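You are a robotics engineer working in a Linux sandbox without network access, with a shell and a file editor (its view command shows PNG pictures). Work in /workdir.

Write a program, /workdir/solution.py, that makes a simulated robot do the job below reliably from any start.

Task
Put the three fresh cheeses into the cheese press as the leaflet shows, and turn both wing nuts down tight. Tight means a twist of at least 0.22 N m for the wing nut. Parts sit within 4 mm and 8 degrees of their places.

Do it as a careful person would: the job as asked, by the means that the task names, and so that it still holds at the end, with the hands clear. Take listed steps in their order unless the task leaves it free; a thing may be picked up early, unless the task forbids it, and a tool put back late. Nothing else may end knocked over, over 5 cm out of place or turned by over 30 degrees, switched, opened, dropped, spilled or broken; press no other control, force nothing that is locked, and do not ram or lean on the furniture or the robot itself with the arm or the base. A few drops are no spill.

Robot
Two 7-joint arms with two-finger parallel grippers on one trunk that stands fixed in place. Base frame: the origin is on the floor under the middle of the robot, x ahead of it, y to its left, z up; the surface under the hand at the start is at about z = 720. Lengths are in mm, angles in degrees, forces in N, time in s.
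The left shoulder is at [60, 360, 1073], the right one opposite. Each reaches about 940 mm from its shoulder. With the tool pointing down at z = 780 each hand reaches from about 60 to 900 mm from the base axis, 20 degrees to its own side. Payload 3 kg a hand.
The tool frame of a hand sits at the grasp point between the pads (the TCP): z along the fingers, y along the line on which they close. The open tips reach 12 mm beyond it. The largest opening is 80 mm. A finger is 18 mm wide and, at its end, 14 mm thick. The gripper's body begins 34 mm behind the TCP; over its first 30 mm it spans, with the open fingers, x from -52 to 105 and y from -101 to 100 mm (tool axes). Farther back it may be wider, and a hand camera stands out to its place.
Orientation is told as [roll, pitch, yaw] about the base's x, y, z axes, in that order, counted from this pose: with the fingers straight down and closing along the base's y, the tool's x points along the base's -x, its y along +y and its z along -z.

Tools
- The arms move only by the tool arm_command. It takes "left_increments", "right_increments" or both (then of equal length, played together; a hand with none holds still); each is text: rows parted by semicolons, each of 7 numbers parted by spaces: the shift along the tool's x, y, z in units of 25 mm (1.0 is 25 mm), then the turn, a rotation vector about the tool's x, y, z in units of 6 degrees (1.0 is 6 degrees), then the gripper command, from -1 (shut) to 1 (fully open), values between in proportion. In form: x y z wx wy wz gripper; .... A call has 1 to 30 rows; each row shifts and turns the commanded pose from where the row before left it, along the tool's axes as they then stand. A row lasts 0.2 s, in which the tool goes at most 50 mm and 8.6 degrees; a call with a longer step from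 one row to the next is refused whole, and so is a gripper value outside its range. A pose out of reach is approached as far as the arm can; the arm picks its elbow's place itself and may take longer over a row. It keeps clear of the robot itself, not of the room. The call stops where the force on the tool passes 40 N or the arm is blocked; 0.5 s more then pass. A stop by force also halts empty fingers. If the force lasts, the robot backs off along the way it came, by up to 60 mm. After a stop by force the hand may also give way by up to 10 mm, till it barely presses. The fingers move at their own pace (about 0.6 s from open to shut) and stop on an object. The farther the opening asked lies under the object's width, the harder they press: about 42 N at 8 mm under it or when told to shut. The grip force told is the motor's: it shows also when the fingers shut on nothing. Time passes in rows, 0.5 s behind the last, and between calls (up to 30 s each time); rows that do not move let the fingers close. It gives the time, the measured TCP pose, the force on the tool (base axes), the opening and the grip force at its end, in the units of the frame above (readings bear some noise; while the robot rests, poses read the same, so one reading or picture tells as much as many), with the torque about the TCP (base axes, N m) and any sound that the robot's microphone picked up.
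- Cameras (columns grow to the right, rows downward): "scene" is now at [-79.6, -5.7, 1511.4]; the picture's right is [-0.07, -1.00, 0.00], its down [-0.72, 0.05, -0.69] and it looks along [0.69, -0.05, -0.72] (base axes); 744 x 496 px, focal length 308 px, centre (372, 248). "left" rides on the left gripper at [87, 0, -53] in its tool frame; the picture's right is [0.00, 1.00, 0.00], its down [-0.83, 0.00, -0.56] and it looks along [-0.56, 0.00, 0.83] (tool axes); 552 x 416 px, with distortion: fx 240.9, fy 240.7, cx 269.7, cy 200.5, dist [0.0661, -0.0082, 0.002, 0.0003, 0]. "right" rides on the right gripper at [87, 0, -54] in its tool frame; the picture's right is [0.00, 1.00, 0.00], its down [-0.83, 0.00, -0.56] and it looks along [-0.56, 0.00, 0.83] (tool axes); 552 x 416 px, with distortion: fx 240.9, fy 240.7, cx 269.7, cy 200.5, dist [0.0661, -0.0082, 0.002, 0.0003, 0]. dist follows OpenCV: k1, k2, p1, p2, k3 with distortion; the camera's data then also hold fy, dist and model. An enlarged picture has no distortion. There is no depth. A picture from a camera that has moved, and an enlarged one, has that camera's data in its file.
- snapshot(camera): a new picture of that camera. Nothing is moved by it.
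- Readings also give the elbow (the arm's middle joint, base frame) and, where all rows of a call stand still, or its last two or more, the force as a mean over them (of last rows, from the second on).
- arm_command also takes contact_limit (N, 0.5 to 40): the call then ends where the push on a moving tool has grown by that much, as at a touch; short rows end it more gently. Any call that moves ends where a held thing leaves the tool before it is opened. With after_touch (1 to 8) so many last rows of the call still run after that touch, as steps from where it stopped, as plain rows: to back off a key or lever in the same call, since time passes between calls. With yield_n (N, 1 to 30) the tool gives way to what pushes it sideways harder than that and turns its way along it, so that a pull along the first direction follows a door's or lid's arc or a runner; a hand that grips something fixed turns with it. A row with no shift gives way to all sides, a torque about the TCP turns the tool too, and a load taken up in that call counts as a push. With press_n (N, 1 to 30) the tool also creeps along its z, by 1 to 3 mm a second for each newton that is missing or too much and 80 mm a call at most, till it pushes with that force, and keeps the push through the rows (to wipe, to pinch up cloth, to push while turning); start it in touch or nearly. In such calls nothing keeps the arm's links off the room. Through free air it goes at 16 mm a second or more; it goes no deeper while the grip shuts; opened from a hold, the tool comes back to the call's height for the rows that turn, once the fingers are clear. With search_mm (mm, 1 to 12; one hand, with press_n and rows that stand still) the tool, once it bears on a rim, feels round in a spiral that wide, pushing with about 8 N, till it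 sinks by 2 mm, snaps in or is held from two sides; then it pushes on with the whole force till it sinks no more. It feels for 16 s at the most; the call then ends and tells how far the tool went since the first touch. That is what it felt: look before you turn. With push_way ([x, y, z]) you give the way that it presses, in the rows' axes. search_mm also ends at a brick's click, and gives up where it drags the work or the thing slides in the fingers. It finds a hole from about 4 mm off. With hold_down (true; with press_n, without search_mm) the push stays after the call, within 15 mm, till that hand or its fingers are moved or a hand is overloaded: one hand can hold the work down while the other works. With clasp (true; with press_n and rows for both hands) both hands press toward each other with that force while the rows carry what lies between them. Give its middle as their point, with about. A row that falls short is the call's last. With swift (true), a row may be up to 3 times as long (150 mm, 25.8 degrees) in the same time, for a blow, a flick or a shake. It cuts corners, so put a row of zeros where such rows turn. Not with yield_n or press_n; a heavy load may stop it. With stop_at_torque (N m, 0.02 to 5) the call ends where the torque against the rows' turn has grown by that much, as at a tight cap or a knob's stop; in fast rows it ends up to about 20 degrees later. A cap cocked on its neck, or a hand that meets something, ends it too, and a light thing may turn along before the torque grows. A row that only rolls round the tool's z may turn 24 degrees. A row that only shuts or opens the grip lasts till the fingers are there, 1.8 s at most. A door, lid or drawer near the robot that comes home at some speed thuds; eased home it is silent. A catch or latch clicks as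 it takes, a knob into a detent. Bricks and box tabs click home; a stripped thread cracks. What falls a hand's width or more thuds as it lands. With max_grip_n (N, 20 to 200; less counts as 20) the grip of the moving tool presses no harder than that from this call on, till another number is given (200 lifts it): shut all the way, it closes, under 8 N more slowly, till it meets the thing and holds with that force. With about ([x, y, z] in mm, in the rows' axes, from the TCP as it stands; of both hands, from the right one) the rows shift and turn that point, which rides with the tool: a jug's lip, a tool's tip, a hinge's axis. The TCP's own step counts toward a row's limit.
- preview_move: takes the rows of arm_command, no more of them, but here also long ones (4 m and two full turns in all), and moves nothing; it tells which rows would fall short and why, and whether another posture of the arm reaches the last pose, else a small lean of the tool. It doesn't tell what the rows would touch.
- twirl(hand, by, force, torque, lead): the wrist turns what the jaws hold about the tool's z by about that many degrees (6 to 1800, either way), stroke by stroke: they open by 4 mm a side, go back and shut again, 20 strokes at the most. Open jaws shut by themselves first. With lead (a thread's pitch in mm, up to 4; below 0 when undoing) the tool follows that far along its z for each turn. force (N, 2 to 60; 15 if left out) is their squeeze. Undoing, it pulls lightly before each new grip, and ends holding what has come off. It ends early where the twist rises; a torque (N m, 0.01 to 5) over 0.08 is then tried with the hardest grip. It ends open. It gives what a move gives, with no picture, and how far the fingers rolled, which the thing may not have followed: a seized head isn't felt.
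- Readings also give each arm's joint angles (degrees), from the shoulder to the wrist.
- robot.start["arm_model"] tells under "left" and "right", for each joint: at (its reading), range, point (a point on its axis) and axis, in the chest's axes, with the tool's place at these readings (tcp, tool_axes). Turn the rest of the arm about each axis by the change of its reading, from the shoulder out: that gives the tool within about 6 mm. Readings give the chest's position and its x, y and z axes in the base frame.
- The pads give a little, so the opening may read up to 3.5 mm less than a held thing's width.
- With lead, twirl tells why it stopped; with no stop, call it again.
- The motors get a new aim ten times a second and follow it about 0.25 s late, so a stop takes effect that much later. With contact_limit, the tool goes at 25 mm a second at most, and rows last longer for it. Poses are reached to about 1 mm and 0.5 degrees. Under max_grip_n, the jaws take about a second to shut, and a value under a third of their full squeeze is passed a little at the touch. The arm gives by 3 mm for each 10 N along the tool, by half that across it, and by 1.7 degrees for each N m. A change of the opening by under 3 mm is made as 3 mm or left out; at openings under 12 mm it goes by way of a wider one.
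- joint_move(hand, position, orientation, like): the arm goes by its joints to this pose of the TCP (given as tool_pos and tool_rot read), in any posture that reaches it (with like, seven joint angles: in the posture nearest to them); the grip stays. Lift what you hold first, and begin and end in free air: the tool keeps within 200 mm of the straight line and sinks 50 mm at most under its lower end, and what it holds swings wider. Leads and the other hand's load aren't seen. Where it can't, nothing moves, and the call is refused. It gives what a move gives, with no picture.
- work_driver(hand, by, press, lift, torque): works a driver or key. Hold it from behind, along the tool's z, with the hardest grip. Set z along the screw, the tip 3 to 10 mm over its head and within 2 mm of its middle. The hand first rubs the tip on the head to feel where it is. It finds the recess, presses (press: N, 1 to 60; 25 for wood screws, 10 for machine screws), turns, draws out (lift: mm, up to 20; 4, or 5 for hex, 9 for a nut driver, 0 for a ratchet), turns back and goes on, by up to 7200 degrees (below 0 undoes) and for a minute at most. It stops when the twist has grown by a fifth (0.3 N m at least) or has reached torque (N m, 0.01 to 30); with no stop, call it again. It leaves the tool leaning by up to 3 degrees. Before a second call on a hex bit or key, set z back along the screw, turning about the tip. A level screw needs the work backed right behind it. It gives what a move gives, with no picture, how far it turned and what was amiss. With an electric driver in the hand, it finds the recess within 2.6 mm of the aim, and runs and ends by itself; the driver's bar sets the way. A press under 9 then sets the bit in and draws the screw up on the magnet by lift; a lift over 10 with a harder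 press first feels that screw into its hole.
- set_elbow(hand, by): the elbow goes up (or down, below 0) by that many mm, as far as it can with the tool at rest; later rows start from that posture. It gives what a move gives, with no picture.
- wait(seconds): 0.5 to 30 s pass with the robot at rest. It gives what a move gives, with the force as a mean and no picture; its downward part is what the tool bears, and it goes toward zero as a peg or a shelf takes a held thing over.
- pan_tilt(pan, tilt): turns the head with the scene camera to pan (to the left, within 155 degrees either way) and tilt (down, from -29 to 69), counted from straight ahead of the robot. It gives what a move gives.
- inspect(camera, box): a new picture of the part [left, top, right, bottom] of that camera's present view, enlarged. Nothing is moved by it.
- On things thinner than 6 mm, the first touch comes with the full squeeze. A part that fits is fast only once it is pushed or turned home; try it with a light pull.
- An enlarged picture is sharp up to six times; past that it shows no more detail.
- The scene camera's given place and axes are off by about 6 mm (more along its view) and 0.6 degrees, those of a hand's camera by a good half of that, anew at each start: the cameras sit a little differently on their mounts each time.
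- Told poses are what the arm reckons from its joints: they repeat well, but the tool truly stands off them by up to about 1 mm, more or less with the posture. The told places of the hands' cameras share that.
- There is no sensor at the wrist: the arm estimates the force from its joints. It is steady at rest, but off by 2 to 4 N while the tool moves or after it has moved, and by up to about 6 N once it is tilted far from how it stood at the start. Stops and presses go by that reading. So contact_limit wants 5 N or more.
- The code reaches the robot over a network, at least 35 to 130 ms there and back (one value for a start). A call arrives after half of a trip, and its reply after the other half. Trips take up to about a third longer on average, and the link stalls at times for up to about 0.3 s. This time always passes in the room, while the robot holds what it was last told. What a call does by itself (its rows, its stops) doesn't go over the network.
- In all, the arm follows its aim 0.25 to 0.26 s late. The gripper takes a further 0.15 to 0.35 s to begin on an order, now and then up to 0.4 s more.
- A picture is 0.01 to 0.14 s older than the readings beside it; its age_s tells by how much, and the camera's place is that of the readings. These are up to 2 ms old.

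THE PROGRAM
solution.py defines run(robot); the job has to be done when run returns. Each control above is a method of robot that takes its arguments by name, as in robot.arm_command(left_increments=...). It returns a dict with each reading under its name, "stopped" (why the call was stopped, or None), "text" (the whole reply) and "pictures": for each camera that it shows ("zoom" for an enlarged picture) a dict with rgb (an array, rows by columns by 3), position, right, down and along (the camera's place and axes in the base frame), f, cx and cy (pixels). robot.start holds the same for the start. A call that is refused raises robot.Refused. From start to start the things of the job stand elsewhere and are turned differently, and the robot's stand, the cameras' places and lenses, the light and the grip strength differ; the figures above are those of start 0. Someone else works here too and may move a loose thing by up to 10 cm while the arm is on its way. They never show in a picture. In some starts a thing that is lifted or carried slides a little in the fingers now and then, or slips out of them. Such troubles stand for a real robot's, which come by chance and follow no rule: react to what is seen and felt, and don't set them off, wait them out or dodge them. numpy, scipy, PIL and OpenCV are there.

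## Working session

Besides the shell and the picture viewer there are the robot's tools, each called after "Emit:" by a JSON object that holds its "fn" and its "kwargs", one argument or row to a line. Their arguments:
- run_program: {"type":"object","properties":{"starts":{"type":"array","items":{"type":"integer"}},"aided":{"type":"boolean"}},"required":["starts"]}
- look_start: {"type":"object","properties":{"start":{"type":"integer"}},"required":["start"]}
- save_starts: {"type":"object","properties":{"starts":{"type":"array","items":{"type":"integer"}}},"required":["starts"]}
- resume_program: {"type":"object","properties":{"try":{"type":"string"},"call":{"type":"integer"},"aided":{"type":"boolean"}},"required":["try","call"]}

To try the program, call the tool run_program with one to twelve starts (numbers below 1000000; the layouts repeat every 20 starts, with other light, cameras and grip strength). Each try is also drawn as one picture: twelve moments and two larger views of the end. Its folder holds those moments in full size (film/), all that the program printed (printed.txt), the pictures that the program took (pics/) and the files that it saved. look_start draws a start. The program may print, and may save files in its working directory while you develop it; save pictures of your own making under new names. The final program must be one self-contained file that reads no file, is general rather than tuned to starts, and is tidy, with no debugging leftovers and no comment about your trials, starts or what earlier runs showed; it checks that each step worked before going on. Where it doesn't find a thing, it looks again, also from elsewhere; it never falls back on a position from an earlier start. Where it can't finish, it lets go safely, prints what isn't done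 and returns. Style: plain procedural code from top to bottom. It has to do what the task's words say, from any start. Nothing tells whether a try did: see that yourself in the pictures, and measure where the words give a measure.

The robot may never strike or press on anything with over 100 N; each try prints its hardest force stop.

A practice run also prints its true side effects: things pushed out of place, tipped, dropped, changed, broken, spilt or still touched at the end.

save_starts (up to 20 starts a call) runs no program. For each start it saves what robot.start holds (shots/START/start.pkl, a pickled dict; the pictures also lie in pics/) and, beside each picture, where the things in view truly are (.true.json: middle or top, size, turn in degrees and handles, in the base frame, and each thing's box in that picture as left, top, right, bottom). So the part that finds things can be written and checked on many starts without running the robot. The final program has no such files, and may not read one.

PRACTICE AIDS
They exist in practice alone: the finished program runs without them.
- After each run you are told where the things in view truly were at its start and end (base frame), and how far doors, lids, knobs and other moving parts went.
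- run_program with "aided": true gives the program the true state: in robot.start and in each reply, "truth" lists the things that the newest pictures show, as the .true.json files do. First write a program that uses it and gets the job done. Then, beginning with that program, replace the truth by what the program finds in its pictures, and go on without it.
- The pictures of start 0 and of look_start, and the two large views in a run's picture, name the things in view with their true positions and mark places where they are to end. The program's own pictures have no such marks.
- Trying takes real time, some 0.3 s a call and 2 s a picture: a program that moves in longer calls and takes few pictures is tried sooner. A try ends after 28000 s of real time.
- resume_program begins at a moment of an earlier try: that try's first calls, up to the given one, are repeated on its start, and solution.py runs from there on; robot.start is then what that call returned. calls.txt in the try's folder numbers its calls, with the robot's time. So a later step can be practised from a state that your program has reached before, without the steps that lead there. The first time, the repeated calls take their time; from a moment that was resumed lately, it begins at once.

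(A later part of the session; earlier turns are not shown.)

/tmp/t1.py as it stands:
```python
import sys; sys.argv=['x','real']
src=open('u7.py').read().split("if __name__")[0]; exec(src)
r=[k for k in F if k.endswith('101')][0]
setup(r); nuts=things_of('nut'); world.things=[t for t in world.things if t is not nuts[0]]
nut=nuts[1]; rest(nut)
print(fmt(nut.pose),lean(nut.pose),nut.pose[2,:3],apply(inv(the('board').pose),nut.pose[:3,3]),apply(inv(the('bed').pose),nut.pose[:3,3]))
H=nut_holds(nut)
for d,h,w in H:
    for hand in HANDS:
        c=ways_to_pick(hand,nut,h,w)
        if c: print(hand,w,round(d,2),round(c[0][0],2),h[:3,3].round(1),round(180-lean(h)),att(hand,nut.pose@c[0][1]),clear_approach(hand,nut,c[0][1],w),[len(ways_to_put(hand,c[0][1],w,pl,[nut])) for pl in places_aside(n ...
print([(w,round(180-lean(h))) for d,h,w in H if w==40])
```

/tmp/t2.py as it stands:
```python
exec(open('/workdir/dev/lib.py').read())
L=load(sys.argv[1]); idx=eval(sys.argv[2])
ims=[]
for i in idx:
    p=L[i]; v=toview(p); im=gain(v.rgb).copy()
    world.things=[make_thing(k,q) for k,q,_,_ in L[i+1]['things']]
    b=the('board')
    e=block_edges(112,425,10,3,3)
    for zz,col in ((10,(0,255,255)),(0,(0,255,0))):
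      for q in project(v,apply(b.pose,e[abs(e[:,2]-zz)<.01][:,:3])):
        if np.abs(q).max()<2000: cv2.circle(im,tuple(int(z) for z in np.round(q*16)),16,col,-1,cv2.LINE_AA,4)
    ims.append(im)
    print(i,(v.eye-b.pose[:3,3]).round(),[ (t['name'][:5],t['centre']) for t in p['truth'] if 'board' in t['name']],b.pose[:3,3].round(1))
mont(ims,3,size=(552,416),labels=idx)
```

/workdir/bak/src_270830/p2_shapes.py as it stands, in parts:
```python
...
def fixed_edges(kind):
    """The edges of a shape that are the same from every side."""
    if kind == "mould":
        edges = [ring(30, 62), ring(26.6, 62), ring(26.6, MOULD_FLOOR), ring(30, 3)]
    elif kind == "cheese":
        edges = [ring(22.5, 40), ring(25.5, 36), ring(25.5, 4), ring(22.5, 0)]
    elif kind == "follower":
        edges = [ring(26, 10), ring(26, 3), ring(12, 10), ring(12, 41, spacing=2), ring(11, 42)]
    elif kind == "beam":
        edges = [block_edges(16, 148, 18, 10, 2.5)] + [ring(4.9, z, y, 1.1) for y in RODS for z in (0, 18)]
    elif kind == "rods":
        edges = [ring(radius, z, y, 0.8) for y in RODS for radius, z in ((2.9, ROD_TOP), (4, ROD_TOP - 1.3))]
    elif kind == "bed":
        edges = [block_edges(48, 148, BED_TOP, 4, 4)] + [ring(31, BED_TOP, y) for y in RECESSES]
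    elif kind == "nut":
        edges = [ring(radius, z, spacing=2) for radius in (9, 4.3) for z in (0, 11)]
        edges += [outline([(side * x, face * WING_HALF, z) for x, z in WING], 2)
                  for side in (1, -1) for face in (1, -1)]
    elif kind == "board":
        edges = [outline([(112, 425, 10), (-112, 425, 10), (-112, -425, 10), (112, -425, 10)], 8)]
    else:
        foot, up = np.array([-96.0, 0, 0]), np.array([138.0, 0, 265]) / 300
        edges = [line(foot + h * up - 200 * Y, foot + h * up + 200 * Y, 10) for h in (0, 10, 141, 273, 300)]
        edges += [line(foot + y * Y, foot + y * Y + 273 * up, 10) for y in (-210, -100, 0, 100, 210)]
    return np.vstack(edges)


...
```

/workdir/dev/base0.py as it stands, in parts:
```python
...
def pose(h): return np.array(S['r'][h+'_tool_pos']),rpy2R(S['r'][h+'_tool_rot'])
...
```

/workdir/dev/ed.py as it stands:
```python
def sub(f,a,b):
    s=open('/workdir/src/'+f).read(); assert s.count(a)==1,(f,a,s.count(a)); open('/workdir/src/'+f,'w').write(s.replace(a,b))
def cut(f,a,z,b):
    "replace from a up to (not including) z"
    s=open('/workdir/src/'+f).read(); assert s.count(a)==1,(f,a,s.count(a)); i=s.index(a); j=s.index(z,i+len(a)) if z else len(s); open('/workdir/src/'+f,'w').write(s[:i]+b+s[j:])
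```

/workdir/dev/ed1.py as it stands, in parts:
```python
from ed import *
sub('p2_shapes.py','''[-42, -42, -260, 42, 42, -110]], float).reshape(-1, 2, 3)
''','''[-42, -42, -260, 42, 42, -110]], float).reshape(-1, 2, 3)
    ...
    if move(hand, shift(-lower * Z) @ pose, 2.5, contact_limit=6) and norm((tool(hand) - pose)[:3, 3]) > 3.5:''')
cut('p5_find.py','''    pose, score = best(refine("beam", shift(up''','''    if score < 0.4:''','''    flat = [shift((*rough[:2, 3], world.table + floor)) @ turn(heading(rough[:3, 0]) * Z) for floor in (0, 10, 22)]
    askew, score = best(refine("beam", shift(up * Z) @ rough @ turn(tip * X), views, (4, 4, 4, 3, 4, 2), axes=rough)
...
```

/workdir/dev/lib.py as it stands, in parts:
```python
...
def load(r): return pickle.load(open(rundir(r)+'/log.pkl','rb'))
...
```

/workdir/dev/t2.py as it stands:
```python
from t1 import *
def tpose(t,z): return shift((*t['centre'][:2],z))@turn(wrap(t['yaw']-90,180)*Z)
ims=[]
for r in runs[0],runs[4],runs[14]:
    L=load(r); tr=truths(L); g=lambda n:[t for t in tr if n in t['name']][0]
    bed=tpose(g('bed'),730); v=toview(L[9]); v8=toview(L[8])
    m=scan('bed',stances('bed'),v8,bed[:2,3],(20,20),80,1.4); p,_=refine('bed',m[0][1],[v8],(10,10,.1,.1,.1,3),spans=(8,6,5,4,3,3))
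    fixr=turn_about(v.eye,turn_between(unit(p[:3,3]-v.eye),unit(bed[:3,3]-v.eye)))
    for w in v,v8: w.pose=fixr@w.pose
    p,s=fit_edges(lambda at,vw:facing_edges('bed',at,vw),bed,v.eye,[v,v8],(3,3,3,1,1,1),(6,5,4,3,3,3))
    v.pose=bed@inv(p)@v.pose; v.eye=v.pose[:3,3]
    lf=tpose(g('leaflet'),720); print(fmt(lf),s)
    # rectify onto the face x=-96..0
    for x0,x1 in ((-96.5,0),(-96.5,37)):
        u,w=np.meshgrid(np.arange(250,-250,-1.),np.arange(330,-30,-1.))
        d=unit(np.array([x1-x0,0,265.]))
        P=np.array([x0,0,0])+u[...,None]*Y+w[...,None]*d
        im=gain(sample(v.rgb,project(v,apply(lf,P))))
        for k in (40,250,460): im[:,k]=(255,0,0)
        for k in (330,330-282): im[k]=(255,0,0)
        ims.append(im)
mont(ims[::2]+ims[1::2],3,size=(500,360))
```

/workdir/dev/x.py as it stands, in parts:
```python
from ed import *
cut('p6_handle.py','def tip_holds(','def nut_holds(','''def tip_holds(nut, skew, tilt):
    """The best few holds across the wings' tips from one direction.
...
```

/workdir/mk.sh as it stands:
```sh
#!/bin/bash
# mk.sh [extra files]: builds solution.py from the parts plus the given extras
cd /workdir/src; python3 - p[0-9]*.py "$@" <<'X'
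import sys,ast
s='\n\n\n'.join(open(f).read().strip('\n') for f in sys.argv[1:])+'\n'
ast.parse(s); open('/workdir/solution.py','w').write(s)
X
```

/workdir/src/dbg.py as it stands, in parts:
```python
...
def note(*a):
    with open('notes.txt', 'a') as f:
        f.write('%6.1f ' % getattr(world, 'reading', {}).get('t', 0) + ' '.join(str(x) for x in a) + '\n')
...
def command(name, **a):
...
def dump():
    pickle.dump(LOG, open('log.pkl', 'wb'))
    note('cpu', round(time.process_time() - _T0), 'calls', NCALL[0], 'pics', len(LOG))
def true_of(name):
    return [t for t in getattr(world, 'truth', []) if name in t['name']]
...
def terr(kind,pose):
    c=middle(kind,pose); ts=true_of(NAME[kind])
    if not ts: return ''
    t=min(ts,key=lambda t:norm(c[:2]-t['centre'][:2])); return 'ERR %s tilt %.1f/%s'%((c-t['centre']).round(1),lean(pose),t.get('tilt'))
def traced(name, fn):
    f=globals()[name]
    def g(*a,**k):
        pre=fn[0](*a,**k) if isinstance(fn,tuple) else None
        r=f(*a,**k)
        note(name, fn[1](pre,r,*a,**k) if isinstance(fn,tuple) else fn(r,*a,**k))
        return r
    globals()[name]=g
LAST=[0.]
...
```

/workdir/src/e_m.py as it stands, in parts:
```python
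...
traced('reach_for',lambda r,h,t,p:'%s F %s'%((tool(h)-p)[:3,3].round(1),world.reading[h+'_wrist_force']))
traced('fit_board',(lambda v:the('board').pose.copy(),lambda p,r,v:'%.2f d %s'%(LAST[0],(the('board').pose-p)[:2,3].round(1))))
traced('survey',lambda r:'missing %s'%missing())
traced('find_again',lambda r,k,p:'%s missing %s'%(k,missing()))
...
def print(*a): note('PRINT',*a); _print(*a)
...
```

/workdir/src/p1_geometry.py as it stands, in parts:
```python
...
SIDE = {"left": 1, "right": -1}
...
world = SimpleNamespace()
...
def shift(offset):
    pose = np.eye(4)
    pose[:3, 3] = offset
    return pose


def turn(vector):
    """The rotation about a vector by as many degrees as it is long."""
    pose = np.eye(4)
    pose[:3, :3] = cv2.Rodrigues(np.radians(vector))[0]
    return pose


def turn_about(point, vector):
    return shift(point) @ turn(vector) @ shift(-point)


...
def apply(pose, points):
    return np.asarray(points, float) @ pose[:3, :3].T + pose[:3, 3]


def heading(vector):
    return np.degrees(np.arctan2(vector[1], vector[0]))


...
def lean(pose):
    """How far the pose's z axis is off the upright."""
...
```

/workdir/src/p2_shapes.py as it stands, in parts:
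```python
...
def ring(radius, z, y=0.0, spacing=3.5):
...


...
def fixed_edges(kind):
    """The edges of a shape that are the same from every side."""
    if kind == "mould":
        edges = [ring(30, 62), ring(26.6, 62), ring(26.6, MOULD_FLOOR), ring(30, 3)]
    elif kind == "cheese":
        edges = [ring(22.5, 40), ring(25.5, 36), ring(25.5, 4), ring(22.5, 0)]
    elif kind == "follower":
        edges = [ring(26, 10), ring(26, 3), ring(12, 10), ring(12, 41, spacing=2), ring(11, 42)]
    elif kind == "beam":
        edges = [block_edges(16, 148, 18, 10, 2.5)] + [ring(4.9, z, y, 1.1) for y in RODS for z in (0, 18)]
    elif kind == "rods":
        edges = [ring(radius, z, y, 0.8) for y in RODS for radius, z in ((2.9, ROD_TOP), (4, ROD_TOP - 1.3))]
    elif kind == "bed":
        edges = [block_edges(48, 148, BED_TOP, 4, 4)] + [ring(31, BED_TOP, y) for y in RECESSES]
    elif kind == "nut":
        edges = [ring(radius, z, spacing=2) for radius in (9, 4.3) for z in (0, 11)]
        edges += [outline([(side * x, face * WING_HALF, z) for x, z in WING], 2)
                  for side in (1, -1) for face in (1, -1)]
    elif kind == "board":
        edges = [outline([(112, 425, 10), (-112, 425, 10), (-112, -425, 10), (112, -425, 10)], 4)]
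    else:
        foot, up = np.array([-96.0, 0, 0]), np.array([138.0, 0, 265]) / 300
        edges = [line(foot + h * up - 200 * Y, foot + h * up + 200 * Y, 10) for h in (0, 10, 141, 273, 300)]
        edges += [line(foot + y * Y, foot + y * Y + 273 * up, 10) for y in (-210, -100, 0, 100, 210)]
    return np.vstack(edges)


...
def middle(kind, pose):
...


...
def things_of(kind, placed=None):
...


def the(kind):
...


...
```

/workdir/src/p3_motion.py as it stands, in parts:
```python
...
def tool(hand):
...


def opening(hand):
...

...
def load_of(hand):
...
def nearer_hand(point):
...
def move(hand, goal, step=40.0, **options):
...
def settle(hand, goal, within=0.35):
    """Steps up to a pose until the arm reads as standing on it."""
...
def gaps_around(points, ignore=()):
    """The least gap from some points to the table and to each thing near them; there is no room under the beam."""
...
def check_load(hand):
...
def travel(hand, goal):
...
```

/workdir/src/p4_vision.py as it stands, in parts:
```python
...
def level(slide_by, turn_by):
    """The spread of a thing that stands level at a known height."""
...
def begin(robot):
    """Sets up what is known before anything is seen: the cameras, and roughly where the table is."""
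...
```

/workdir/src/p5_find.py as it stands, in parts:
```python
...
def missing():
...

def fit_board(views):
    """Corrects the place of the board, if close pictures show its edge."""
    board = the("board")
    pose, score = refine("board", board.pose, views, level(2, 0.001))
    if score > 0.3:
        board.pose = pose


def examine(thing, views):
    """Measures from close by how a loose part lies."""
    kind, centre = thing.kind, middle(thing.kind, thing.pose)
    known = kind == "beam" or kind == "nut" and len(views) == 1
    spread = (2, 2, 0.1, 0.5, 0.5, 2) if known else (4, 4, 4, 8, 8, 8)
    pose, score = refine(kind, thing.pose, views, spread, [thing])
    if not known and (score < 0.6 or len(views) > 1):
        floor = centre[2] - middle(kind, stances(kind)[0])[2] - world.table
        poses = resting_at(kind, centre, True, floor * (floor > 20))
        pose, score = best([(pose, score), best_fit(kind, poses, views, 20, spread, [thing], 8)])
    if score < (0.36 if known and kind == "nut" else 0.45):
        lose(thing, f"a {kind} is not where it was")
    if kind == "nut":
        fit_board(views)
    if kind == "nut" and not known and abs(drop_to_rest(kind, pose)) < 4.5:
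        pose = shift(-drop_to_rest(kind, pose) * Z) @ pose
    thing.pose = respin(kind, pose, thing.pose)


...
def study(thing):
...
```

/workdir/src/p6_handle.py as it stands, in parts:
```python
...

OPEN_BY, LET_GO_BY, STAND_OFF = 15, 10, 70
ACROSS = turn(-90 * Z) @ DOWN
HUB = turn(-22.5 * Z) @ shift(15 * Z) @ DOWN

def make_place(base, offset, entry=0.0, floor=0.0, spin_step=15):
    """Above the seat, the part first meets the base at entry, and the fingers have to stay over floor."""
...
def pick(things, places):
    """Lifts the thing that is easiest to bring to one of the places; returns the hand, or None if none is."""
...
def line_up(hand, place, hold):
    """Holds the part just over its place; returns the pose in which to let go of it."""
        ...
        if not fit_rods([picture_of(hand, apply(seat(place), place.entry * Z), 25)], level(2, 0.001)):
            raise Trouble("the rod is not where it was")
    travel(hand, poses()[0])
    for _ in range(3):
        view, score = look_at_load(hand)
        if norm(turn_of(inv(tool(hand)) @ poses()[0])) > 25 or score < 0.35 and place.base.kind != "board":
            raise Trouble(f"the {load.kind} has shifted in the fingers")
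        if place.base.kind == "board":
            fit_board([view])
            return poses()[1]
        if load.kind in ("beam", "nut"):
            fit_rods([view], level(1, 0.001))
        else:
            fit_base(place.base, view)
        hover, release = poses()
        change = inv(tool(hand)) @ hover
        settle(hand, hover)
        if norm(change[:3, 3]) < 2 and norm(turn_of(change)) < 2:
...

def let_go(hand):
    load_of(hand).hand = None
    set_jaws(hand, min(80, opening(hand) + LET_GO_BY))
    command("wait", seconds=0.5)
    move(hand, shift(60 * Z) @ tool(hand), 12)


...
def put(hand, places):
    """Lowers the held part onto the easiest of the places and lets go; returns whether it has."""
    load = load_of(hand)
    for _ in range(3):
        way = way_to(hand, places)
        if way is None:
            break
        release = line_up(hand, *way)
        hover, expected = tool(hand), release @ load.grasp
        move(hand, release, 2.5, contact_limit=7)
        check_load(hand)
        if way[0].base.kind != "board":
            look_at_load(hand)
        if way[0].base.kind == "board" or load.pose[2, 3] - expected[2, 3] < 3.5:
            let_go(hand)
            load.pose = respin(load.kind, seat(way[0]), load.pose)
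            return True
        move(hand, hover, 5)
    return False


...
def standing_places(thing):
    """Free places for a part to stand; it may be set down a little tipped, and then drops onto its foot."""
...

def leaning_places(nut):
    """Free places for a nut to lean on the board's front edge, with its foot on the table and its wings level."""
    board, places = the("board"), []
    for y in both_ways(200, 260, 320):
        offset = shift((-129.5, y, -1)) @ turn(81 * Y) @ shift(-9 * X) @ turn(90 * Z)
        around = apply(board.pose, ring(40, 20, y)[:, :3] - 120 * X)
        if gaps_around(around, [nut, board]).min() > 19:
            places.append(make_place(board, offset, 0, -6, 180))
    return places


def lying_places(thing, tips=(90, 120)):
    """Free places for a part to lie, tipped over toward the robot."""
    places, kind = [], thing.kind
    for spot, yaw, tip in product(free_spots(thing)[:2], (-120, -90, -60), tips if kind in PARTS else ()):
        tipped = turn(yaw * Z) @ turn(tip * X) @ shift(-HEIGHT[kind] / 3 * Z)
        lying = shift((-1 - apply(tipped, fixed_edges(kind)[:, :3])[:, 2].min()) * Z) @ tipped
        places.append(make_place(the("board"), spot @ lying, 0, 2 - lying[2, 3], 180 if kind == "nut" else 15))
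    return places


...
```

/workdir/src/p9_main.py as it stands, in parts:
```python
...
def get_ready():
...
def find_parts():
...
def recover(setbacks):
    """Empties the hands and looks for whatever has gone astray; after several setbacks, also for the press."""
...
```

View /workdir/a.png

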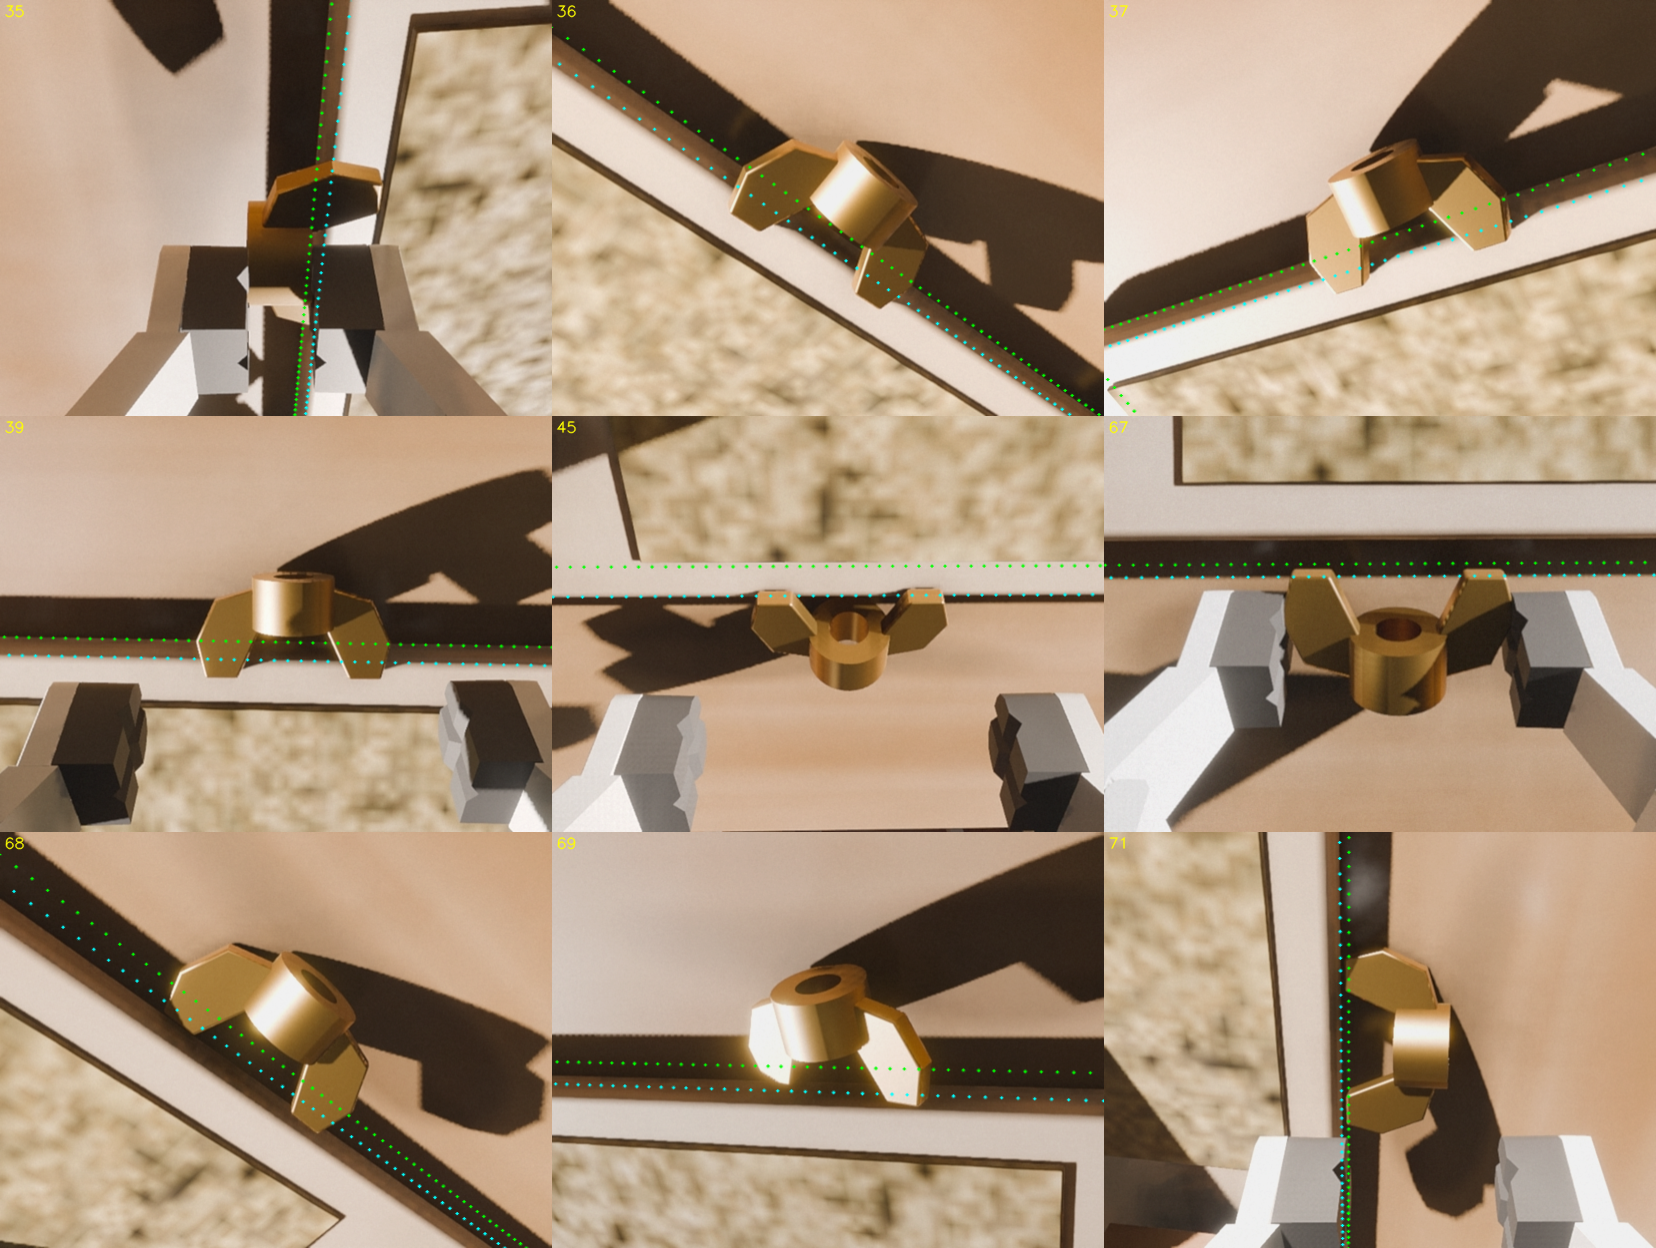

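```bash
cd /workdir/dev; export OMP_NUM_THREADS=1; cat > /tmp/t6.py <<'X'
exec(open('/workdir/dev/lib.py').read())
import os
for d in sorted(glob.glob('/workdir/runs/04[4-9]*')+glob.glob('/workdir/runs/05[01]*')):
    if not os.path.exists(d+'/log.pkl') or not glob.glob(d+'/start_nut*'): continue
    L=pickle.load(open(d+'/log.pkl','rb'))
    T=[(p['t'],t['centre'],t.get('turn',t.get('turned'))) for p in L if p['truth'] for t in p['truth'] if 'board' in t['name']]
    if not T: continue
    b=[q for k,q,_,_ in L[-1]['things'] if k=='board'][0]
    errs=[]
    print(d[-13:],'est',b[:2,3].round(1),'yaw %.2f'%heading(b[:3,0]),'true first',T[0][1][:2],T[0][2],'last',T[-1][1][:2],T[-1][2],'err',(b[:2,3]-T[-1][1][:2]).round(1))
X
python3 /tmp/t6.py; for s in 77 121; do echo == $s; grep -E "STANCE|choose ->|PRINT|SLIP|STOP" ../runs/054_start$s/notes.txt | cut -c1-130 | head -34; done
```

```text
s/044_start73 est [726.3  54.7] yaw -0.52 true first [725.0, 56.0] None last [726.0, 56.0] None err [ 0.3 -1.3]
s/044_start74 est [725.5 -72.7] yaw 2.19 true first [725.0, -72.0] None last [725.0, -71.0] None err [ 0.5 -1.7]
s/044_start76 est [690.3   2.6] yaw 2.10 true first [691.0, 8.0] None last [691.0, 8.0] None err [-0.7 -5.4]
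s/044_start77 est [724.4  -9.4] yaw 2.74 true first [724.0, -10.0] None last [724.0, -10.0] None err [0.4 0.6]
s/044_start79 est [721.    9.6] yaw -0.08 true first [720.0, 10.0] None last [720.0, 10.0] None err [ 1.  -0.4]
s/044_start80 est [734.1 -44.8] yaw 0.56 true first [735.0, -45.0] None last [735.0, -45.0] None err [-0.9  0.2]
s/044_start88 est [731.1 -22.5] yaw 1.25 true first [732.0, -22.0] None last [732.0, -21.0] None err [-0.9 -1.5]
s/044_start91 est [709.9 -58.3] yaw 0.73 true first [710.0, -59.0] None last [710.0, -58.0] None err [-0.1 -0.3]
s/049_start79 est [721.    9.6] yaw -0.08 true first [720.0, 10.0] None last [720.0, 10.0] None err [ 1.  -0.4]
/051_start120 est [735.5 -44.9] yaw 0.29 true first [735.0, -45.0] None last [735.0, -45.0] None err [0.5 0.1]
/051_start121 est [729.3  92.5] yaw -2.43 true first [729.0, 92.0] None last [730.0, 95.0] None err [-0.7 -2.5]
/051_start122 est [718.6 -75.3] yaw 1.74 true first [719.0, -74.0] None last [719.0, -74.0] None err [-0.4 -1.3]
/051_start123 est [704.8  43.1] yaw 0.09 true first [704.0, 43.0] None last [704.0, 43.0] None err [0.8 0.1]
/051_start124 est [769.9 -89.7] yaw 0.01 true first [770.0, -90.0] None last [770.0, -90.0] None err [-0.1  0.3]
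/051_start125 est [695.8 -39.6] yaw -2.90 true first [697.0, -39.0] None last [697.0, -39.0] None err [-1.2 -0.6]
/051_start126 est [723.4  46.7] yaw -0.01 true first [722.0, 48.0] None last [723.0, 47.0] None err [ 0.4 -0.3]
/051_start127 est [716.2 -55.4] yaw -0.79 true first [715.0, -56.0] None last [716.0, -56.0] None err [0.2 0.6]
/051_start128 est [732.3 -20.2] yaw 1.10 true first [732.0, -21.0] None last [732.0, -21.0] None err [0.3 0.8]
/051_start129 est [720.8 -39.6] yaw -0.00 true first [720.0, -40.0] None last [720.0, -40.0] None err [0.8 0.4]
/051_start132 est [720.5 -40. ] yaw -0.16 true first [720.0, -40.0] None last [720.0, -40.0] None err [0.5 0. ]
/051_start139 est [720.8  11.3] yaw -0.02 true first [720.0, 10.0] None last [720.0, 11.0] None err [0.8 0.3]
== 77
 107.6 STANCE lean 90 roll -2 [ -28.  -345.4   12. ]
 107.6 choose ->('board', 0) right nut at [ 713. -355.  741.] lean 90 hold [-0.  9. 11.] 78 w 40 sw 5,-11 roll -29 cpu 39
 157.8 STANCE lean 90 roll -18 [-116.6 -304.6    0.4]
 157.8 choose ->('board', 81) right nut at [ 618. -319.  729.] lean 90 hold [ 0. 15.  6.] 90 w 11 sw 5,-17 roll -31 cpu 44
 198.5 STANCE lean 90 roll -18 [-130.4 -320.4   -1. ]
 198.5 choose ->('board', 81) right nut at [ 607. -330.  728.] lean 90 hold [-3. 15.  3.] 98 w 11 sw -8,-8 roll 46 cpu 47
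 232.9 STANCE lean 89 roll 18 [-130.6 -260.9   -1.2]
 232.9 choose ->('board', 81) right nut at [ 605. -276.  727.] lean 89 hold [ 4. 15.  4.] 94 w 11 sw 3,-5 roll 38 cpu 49
 267.7 STANCE lean 78 roll -1 [-127.2 -259.8   -0. ]
 267.7 choose ->('board', 81) right nut at [ 607. -272.  729.] lean 78 hold [ 0. 15.  6.] 90 w 11 sw -1,-12 roll 37 cpu 55
 304.4 STANCE lean 79 roll -1 [-127.9 -260.3   -0. ]
 304.4 choose ->('board', 0) right nut at [ 606. -273.  729.] lean 79 hold [-0. 11. 14.] 55 w 40 sw -2,24 roll -52 cpu 59
 350.9 STANCE lean 1 roll 1 [-142.5   97.5    0. ]
 350.9 choose ->('board', 65) left nut at [566.  84. 720.] lean 1 hold [ 0.  2. 20.] 45 w 40 sw 1,-45 roll -106 cpu 62
 394.6 STANCE lean 119 roll 1 [-150.1   20.3    5.4]
 410.9 choose ->('board', 81) right nut at [568.   9. 733.] lean 119 hold [ 0. 14.  3.] 98 w 11 sw -11,-18 roll -19 cpu 68
 453.7 STANCE lean 90 roll 18 [-129.9 -320.7   -1.3]
 453.7 choose ->('board', 81) right nut at [ 608. -336.  727.] lean 90 hold [ 6. 15.  4.] 94 w 11 sw -2,-4 roll 46 cpu 72
 488.2 STANCE lean 78 roll -2 [-128.2 -260.4   -0. ]
 488.2 choose ->('board', 81) right nut at [ 606. -273.  729.] lean 78 hold [ 0. 15.  6.] 90 w 11 sw -1,-12 roll 38 cpu 77
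 524.6 STANCE lean 79 roll -1 [-129.9 -261.5   -0. ]
 524.6 choose ->('board', 0) right nut at [ 607. -274.  729.] lean 79 hold [-0.  9. 13.] 55 w 40 sw -2,24 roll -51 cpu 82
 564.3 STANCE lean 0 roll 0 [-162.1  -60.1    0. ]
 571.2 choose ->('board', 65) left nut at [573. -74. 720.] lean 0 hold [ 0.  2. 20.] 45 w 40 sw 2,-45 roll -92 cpu 85
 628.8 STANCE lean 122 roll 0 [-147.9  -79.4    5.8]
 641.2 choose ->('board', 81) left nut at [573. -93. 733.] lean 122 hold [-0.  6.  6.] 115 w 40 sw 0,-7 roll 91 cpu 91
 695.8 STANCE lean 88 roll -19 [-130.3 -198.9   -1.3]
 695.8 choose ->('board', 81) right nut at [ 599. -209.  727.] lean 88 hold [-4. 15.  4.] 94 w 11 sw -4,-7 roll 33 cpu 94
 731.1 STANCE lean 88 roll 18 [-130.3 -261.8   -1.3]
 731.1 choose ->('board', 81) right nut at [ 605. -277.  727.] lean 88 hold [ 4. 15.  4.] 94 w 11 sw 3,-6 roll 38 cpu 97
 766.4 STANCE lean 78 roll -1 [-130.1 -261.1   -0. ]
 766.4 choose ->('board', 0) right nut at [ 607. -273.  729.] lean 78 hold [-0.  8. 13.] 55 w 40 sw -2,23 roll -53 cpu 103
== 121
 108.1 STANCE lean 90 roll 1 [  71.9 -395.5   10.1]
 108.1 choose ->('board', 0) right nut at [ 785. -304.  739.] lean 90 hold [-0.  8. 14.] 78 w 40 sw 3,12 roll 119 cpu 36
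 157.9 STANCE lean 89 roll 4 [ 113.7 -263.    -0. ]
 157.9 choose ->('board', 90) right nut at [ 831. -175.  729.] lean 89 hold [ 0. 10. 17.] 102 w 40 sw 2,-14 roll -64 cpu 41
 202.8 STANCE lean 122 roll -0 [-138.2 -159.8    5.9]
 202.8 choose ->('board', 90) right nut at [580. -60. 733.] lean 122 hold [ 0. 14.  1.] 106 w 11 sw 0,-16 roll 14 cpu 48
 247.7 STANCE lean 90 roll -18 [-142.3  -61.     0.4]
 247.7 choose ->('board', 90) left nut at [583.  36. 729.] lean 90 hold [ 0. 15.  7.] 86 w 11 sw 17,-5 roll -16 cpu 52
 295.2 STANCE lean 90 roll 18 [-142.4  -97.4    0.5]
 307.9 choose ->('board', 90) left nut at [579.   5. 729.] lean 90 hold [ 0. 15.  7.] 86 w 11 sw -14,-12 roll 19 cpu 57
 330.4   STOP arm_command stopped in row 5 (left hand): the force on the tool changed by as much as was asked; the commanded pose 
 342.7 STANCE lean 90 roll 18 [-142.6  -60.9    0.4]
 342.7 choose ->('board', 90) left nut at [583.  42. 729.] lean 90 hold [ 3. 15.  7.] 86 w 11 sw -8,-4 roll -15 cpu 62
 367.9   STOP arm_command stopped in row 5 (left hand): the force on the tool changed by as much as was asked; the commanded pose 
 380.2 STANCE lean 90 roll 18 [-145.1 -104.6    0.4]
 390.7 choose ->('board', 90) right nut at [580.  -2. 729.] lean 90 hold [ 3. 15.  7.] 86 w 11 sw -9,1 roll -22 cpu 66
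 437.0 STANCE lean 90 roll 18 [-144.3  -66.6    0.4]
 452.3 choose ->('board', 90) right nut at [582.  36. 729.] lean 90 hold [ 3. 15.  7.] 86 w 11 sw -9,0 roll -20 cpu 71
 497.1 STANCE lean 90 roll -18 [-143.3 -104.7    0.4]
 513.4 choose ->('board', 90) right nut at [579.  -7. 729.] lean 90 hold [-3. 15.  7.] 86 w 11 sw 4,-8 roll -23 cpu 76
 555.0 STANCE lean 90 roll 18 [-142.7  -84.2    0.4]
 570.7 choose ->('board', 90) right nut at [583.  18. 729.] lean 90 hold [ 3. 15.  7.] 86 w 11 sw -9,1 roll -23 cpu 81
 614.8 STANCE lean 90 roll 18 [-144.9 -106.5    0.4]
 631.0 choose ->('board', 90) right nut at [580.  -4. 729.] lean 90 hold [ 3. 15.  7.] 86 w 11 sw -9,1 roll -21 cpu 86
 674.9 STANCE lean 90 roll -18 [-143.5  -63.5    0.5]
 689.2 choose ->('board', 90) right nut at [580.  34. 729.] lean 90 hold [ 0. 15.  7.] 86 w 11 sw 13,-14 roll -26 cpu 91
 731.2 STANCE lean 90 roll 18 [-142.7 -104.3    0.4]
 745.9 choose ->('board', 90) right nut at [582.  -2. 729.] lean 90 hold [ 3. 15.  7.] 86 w 11 sw -9,1 roll -22 cpu 96
 793.5 STANCE lean 91 roll 17 [-142.8  -63.     0.6]
 793.5 choose ->('board', 90) left nut at [583.  39. 729.] lean 91 hold [ 0. 15.  7.] 86 w 11 sw -17,-5 roll -12 cpu 101
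 846.2 STANCE lean 90 roll 17 [-142.4  -97.3    0.4]
 858.7 choose ->('board', 90) left nut at [573.   5. 729.] lean 90 hold [ 0. 15.  7.] 86 w 11 sw -13,-12 roll 19 cpu 106
 882.2   STOP arm_command stopped in row 5 (left hand): the force on the tool changed by as much as was asked; the commanded pose 
 900.7 STANCE lean 90 roll 19 [-144.6 -116.6    0.4]
```

```bash
cd /workdir/dev; export OMP_NUM_THREADS=1; grep -E "STANCE|fit_load|fit_board|examine" ../runs/054_start77/notes.txt | sed -n 8,48p | cut -c1-140; python3 /tmp/t2.py '054_start77' '[34,35,36,40,41,42,46,47,48]'
```

```text
 130.2 fit_load #27 0.85 d [ 0.2 -0.4 -0.1] [-1.6 -0.2 -0.8] ERR [ 0.3 -0.6  0.3] tilt 89.6/90
 142.2 fit_load #28 0.81 d [1.3 0.4 0.6] [0.6 0.3 0.1] ERR [0.9 0.5 0.6] tilt 33.3/34
 142.2 fit_board 0.70 d [0.2 0. ]
 157.8 fit_board 0.49 d [-1.6 -0.1]
 157.8 examine nut #29 0.49 d [  0.1  -2.  -11.4] [ 22.1 -45.    3.5] ERR [ 0.5 -0.5 -0. ] tilt 90.3/90
 157.8 STANCE lean 90 roll -18 [-116.6 -304.6    0.4]
 165.4 fit_board 0.68 d [-0.3 -0. ]
 165.4 examine nut #31 0.68 d [-1.1 -0.3  0. ] [-0.1  0.   0.1] ERR [-0.6 -0.8 -0. ] tilt 90.3/90
 167.0 fit_board 0.66 d [-1.7 -0.1]
 167.0 examine nut #32 0.66 d [-0.4 -0.3 -0. ] [-0.1 -0.1 -0.2] ERR [-1.1 -1.1 -0.1] tilt 90.5/90
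 177.5 fit_load #33 0.60 d [ 1.7  0.1 -1.6] [-2.7  4.4 -1.4] ERR [ 0.2 -0.5 -2.1] tilt 91.6/91
 184.0 fit_load #34 0.75 d [ 0.3 -0.5  0.8] [-5.2 -0.5 -0.2] ERR [ 0.3 -0.3 -0.5] tilt 80.5/79
 184.0 fit_board 0.56 d [1.  1.7]
 198.5 fit_board 0.59 d [0. 0.]
 198.5 examine nut #35 0.59 d [ 0.4  2.4 -0.4] [-18.7   8.3  -0.7] ERR [ 0.5 -0.4 -1.5] tilt 90.3/90
 198.5 STANCE lean 90 roll -18 [-130.4 -320.4   -1. ]
 206.4 fit_board 0.37 d [0.9 0. ]
 206.4 examine nut #37 0.37 d [ 1.4 -0.1 -0. ] [-0.1 -0.1  0. ] ERR [ 2.  -0.5 -1.5] tilt 90.2/90
 208.0 fit_board 0.57 d [2.5 0.1]
 208.0 examine nut #38 0.57 d [-0.4  0.6  0. ] [ 0.1 -0.  -0.1] ERR [ 1.5  0.  -1.5] tilt 90.2/90
 218.7 fit_load #39 0.78 d [-0.1 -3.   0.7] [ 3.2 -3.5  2.3] ERR [ 0.4 -0.  -0.3] tilt 86.5/85
 221.1 fit_load #40 0.70 d [ 0.5  1.1 -0.9] [-1.3 -1.8 -1.9] ERR [ 1.3  0.9 -1.7] tilt 79.1/80
 221.1 fit_board 0.47 d [-1.2 -0.1]
 232.9 fit_board 0.43 d [-1.2 -0.1]
 232.9 examine nut #41 0.43 d [-0.8 -3.8 -0.5] [17.7  8.7  1. ] ERR [ 0.6 -0.8 -1.5] tilt 89.0/90
 232.9 STANCE lean 89 roll 18 [-130.6 -260.9   -1.2]
 240.9 fit_board 0.62 d [2.5 0.1]
 240.9 examine nut #43 0.62 d [0.7 1.1 0.1] [ 0.1  0.2 -0. ] ERR [ 1.3  0.3 -1.5] tilt 89.2/90
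 242.4 fit_board 0.66 d [-0.6 -0. ]
 242.4 examine nut #44 0.66 d [-0.1  0.2  0. ] [ 0.1  0.1 -1. ] ERR [ 1.2  0.2 -1.4] tilt 89.3/90
 253.2 fit_load #45 0.69 d [0.1 2.1 0.1] [-8.9 -3.9  0.3] ERR [ 1.1  0.4 -0.7] tilt 85.6/84
 255.2 fit_load #46 0.73 d [0.1 0.7 0.9] [ 3.8  0.3 -0.3] ERR [ 1.5  0.8 -0.5] tilt 81.0/79
 255.2 fit_board 0.41 d [0.5 0. ]
 267.7 fit_board 0.45 d [-1.8 -0.1]
 267.7 examine nut #47 0.45 d [0.  0.4 0.9] [-0.9 -3.4 -2.1] ERR [ 0.5 -0.8  0.1] tilt 77.6/81
 267.7 STANCE lean 78 roll -1 [-127.2 -259.8   -0. ]
 278.5 fit_board 0.61 d [1.6 0.1]
 278.5 examine nut #49 0.61 d [ 1.3 -0.3 -0. ] [ 0.1 -0.2 -0.7] ERR [ 1.7 -1.2  0.2] tilt 77.5/81
 280.1 fit_board 0.67 d [-0.2 -0. ]
 280.1 examine nut #50 0.67 d [0.  0.2 0. ] [ 0.1  0.  -0.6] ERR [ 1.8 -1.2  0.2] tilt 77.5/81
 291.0 fit_load #51 0.75 d [0.8 1.5 1.1] [0.  2.8 0.6] ERR [ 1.5 -0.5  0.1] tilt 80.3/79
34 [-131. -236.   75.] [('drain', [724.0, -10.0, 731.0])] [721.6  -6.6 720. ]
35 [-154. -397.  139.] [('drain', [724.0, -10.0, 731.0])] [721.6  -6.6 720. ]
36 [-165. -266.  141.] [('drain', [724.0, -10.0, 731.0])] [721.7  -6.6 720. ]
40 [-118. -357.   70.] [('drain', [724.0, -10.0, 731.0])] [723.8  -6.5 720. ]
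41 [-148. -342.  139.] [('drain', [724.0, -10.0, 731.0])] [723.8  -6.5 720. ]
42 [-172. -214.  141.] [('drain', [724.0, -10.0, 731.0])] [722.7  -6.6 720. ]
46 [-119. -347.   91.] [('drain', [724.0, -10.0, 731.0])] [725.1  -6.4 720. ]
47 [-147. -342.  140.] [('drain', [724.0, -10.0, 731.0])] [725.1  -6.4 720. ]
48 [-173. -215.  140.] [('drain', [724.0, -10.0, 731.0])] [723.3  -6.5 720. ]
```

View /workdir/a.png

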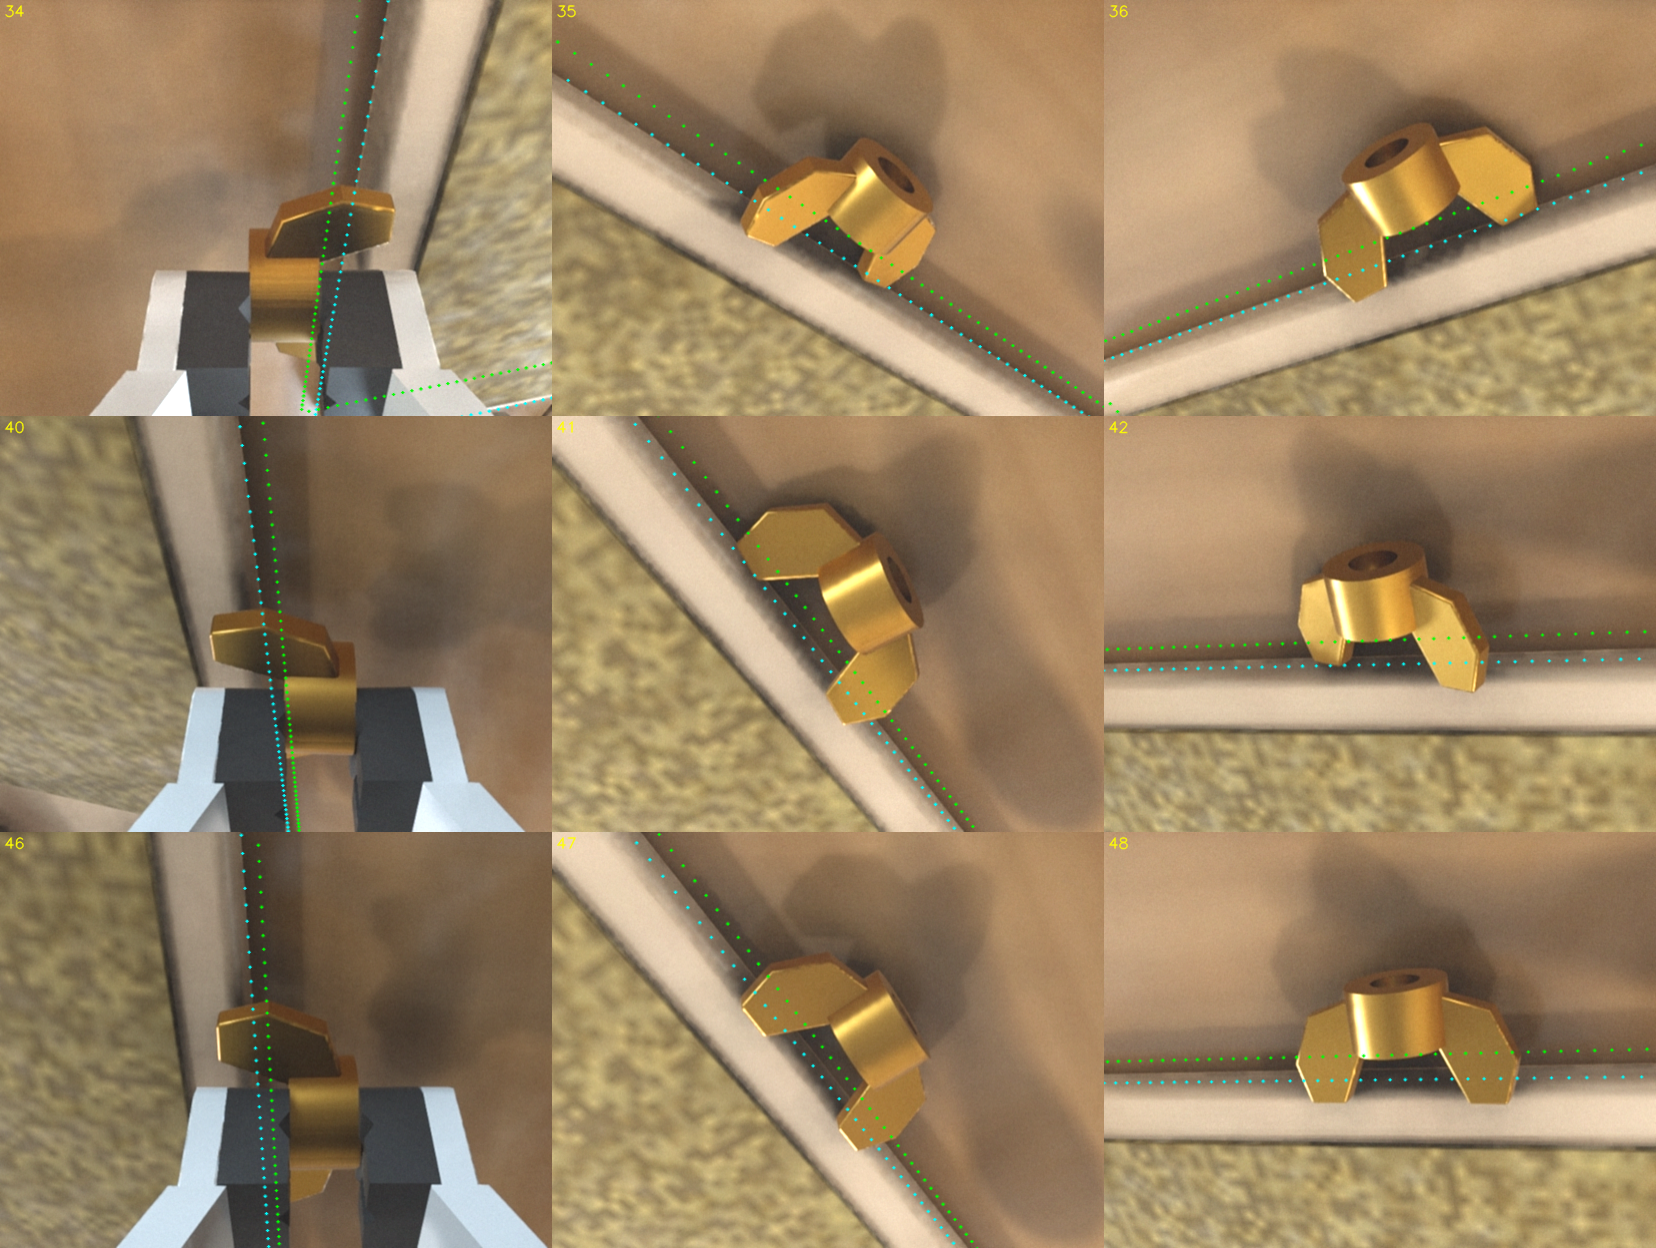

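```bash
cd /workdir/dev; export OMP_NUM_THREADS=1; cat > /tmp/e1.py <<'X'
from ed import *
sub('p6_handle.py','''            fit_board([view])
''','')
cut('p5_find.py','def fit_board(views):','def examine(','')
sub('p5_find.py','''    if kind == "nut":
        fit_board(views)
''','')
sub('p2_shapes.py','(112, -425, 10)], 4)]','(112, -425, 10)], 8)]')
sub('e_m.py',"traced('fit_board',(lambda v:the('board').pose.copy(),lambda p,r,v:'%.2f d %s'%(LAST[0],(the('board').pose-p)[:2,3].round(1))))\n","traced('feel_for_edge',(lambda h,q:the('board').pose.copy(),lambda p,r,h,q:'d %s now %s true %s'%((the('board').pose-p)[:2,3].round(1),the('board').pose[:2,3].round(1),[t['centre'][:2] for t in true_of('draining')])))\n")
sub('p6_handle.py','OPEN_BY, LET_GO_BY, STAND_OFF = 15, 10, 70\n','OPEN_BY, LET_GO_BY, STAND_OFF = 15, 10, 70\nLEANING, HUB_TO_EDGE = 81, 6.3\n')
cut('p6_handle.py','def leaning_places(nut):','def lying_places','''def leaning_places(nut):
    """Free places for a nut to lean on the board's front edge, with its foot on the table and its wings level."""
    board, places = the("board"), []
    for y in SIDE[nearer_hand(nut.pose[:3, 3])] * np.array([200, 260, 320, 380]):
        offset = shift((-123 - HUB_TO_EDGE, y, -1)) @ turn(LEANING * Y) @ shift(-9 * X) @ turn(90 * Z)
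        if gaps_around(apply(board.pose, ring(32, 20, y)[:, :3] - 120 * X), [nut, board]).min() > 15:
            places.append(make_place(board, offset, 0, -6, 180))
    return places


''')
sub('p6_handle.py','''def let_go(hand):''','''def feel_for_edge(hand, release):
    """Feels for the board's edge with the hub of the held nut; returns the pose of release, corrected by that."""
    board = the("board")
    inward = board.pose[:3, 0]
    move(hand, shift(4 * Z) @ release, 2.5)
    touched = move(hand, shift(4 * Z + (HUB_TO_EDGE + 5) * inward) @ release, 1, contact_limit=5)
    error = (tool(hand) - release)[:3, 3] @ inward - HUB_TO_EDGE
    if touched and abs(error) < 4.5:
        board.pose, release = shift(error * inward) @ board.pose, shift(error * inward) @ release
    settle(hand, shift(4 * Z) @ release)
    return release


def let_go(hand):''')
sub('p6_handle.py','''        release = line_up(hand, *way)
''','''        release = line_up(hand, *way)
        if round(lean(way[0].offset)) == LEANING and opening(hand) < 20:
            release = feel_for_edge(hand, release)
''')
X
PYTHONPATH=/workdir/dev python3 /tmp/e1.py; cd ..; cat > src/e_t.py <<'X'
def run(robot):
    begin(robot); get_ready(); find_parts(); n=0
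    for i in range(14):
      if n>=4: break
      try:
        if missing() or load_of('left') or load_of('right'): recover(1)
        nut=sorted(things_of('nut'),key=lambda n:-abs(n.pose[2,0]))[0] if i==0 or not any(t is nut for t in world.things) else nut
        study(nut); T=min(true_of('nut'),key=lambda t:norm(middle('nut',nut.pose)-t['centre']))
        note('STANCE','lean %.0f roll %.0f'%(lean(nut.pose),np.degrees(np.arcsin(nut.pose[2,0]))),apply(inv(the('board').pose),apply(nut.pose,-9*np.sign(nut.pose[2,1])*Y)).round(1),terr('nut',nut.pose))
        if lean(nut.pose)<40:
            hand=pick([nut],lying_places(nut,(65,)))
            if not hand: break
            put(hand,lying_places(nut,(65,))); continue
        if 70<lean(nut.pose)<86:
            n+=1; hand=pick([nut],standing_places(nut))
            if hand:
                command('wait',seconds=2); check_load(hand); note('HELD',apply(nut.grasp,[(21,0,14),(-21,0,14)])[:,::2].round(1).tolist())
                travel(hand,shift(-35*X+6*Z)@turn_about(tool(hand)[:3,3],0*Z)@shift(-25*Z)@tool(hand)); let_go(hand); nut.pose=shift(-6*Z)@nut.pose; continue
        hand=pick([nut],leaning_places(nut))
        if hand: put(hand,leaning_places(nut)); continue
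        break
      except Trouble as t: print(t)
    dump()
X
./mk.sh dbg.py e_m.py e_t.py
```

```text
(no output)
```

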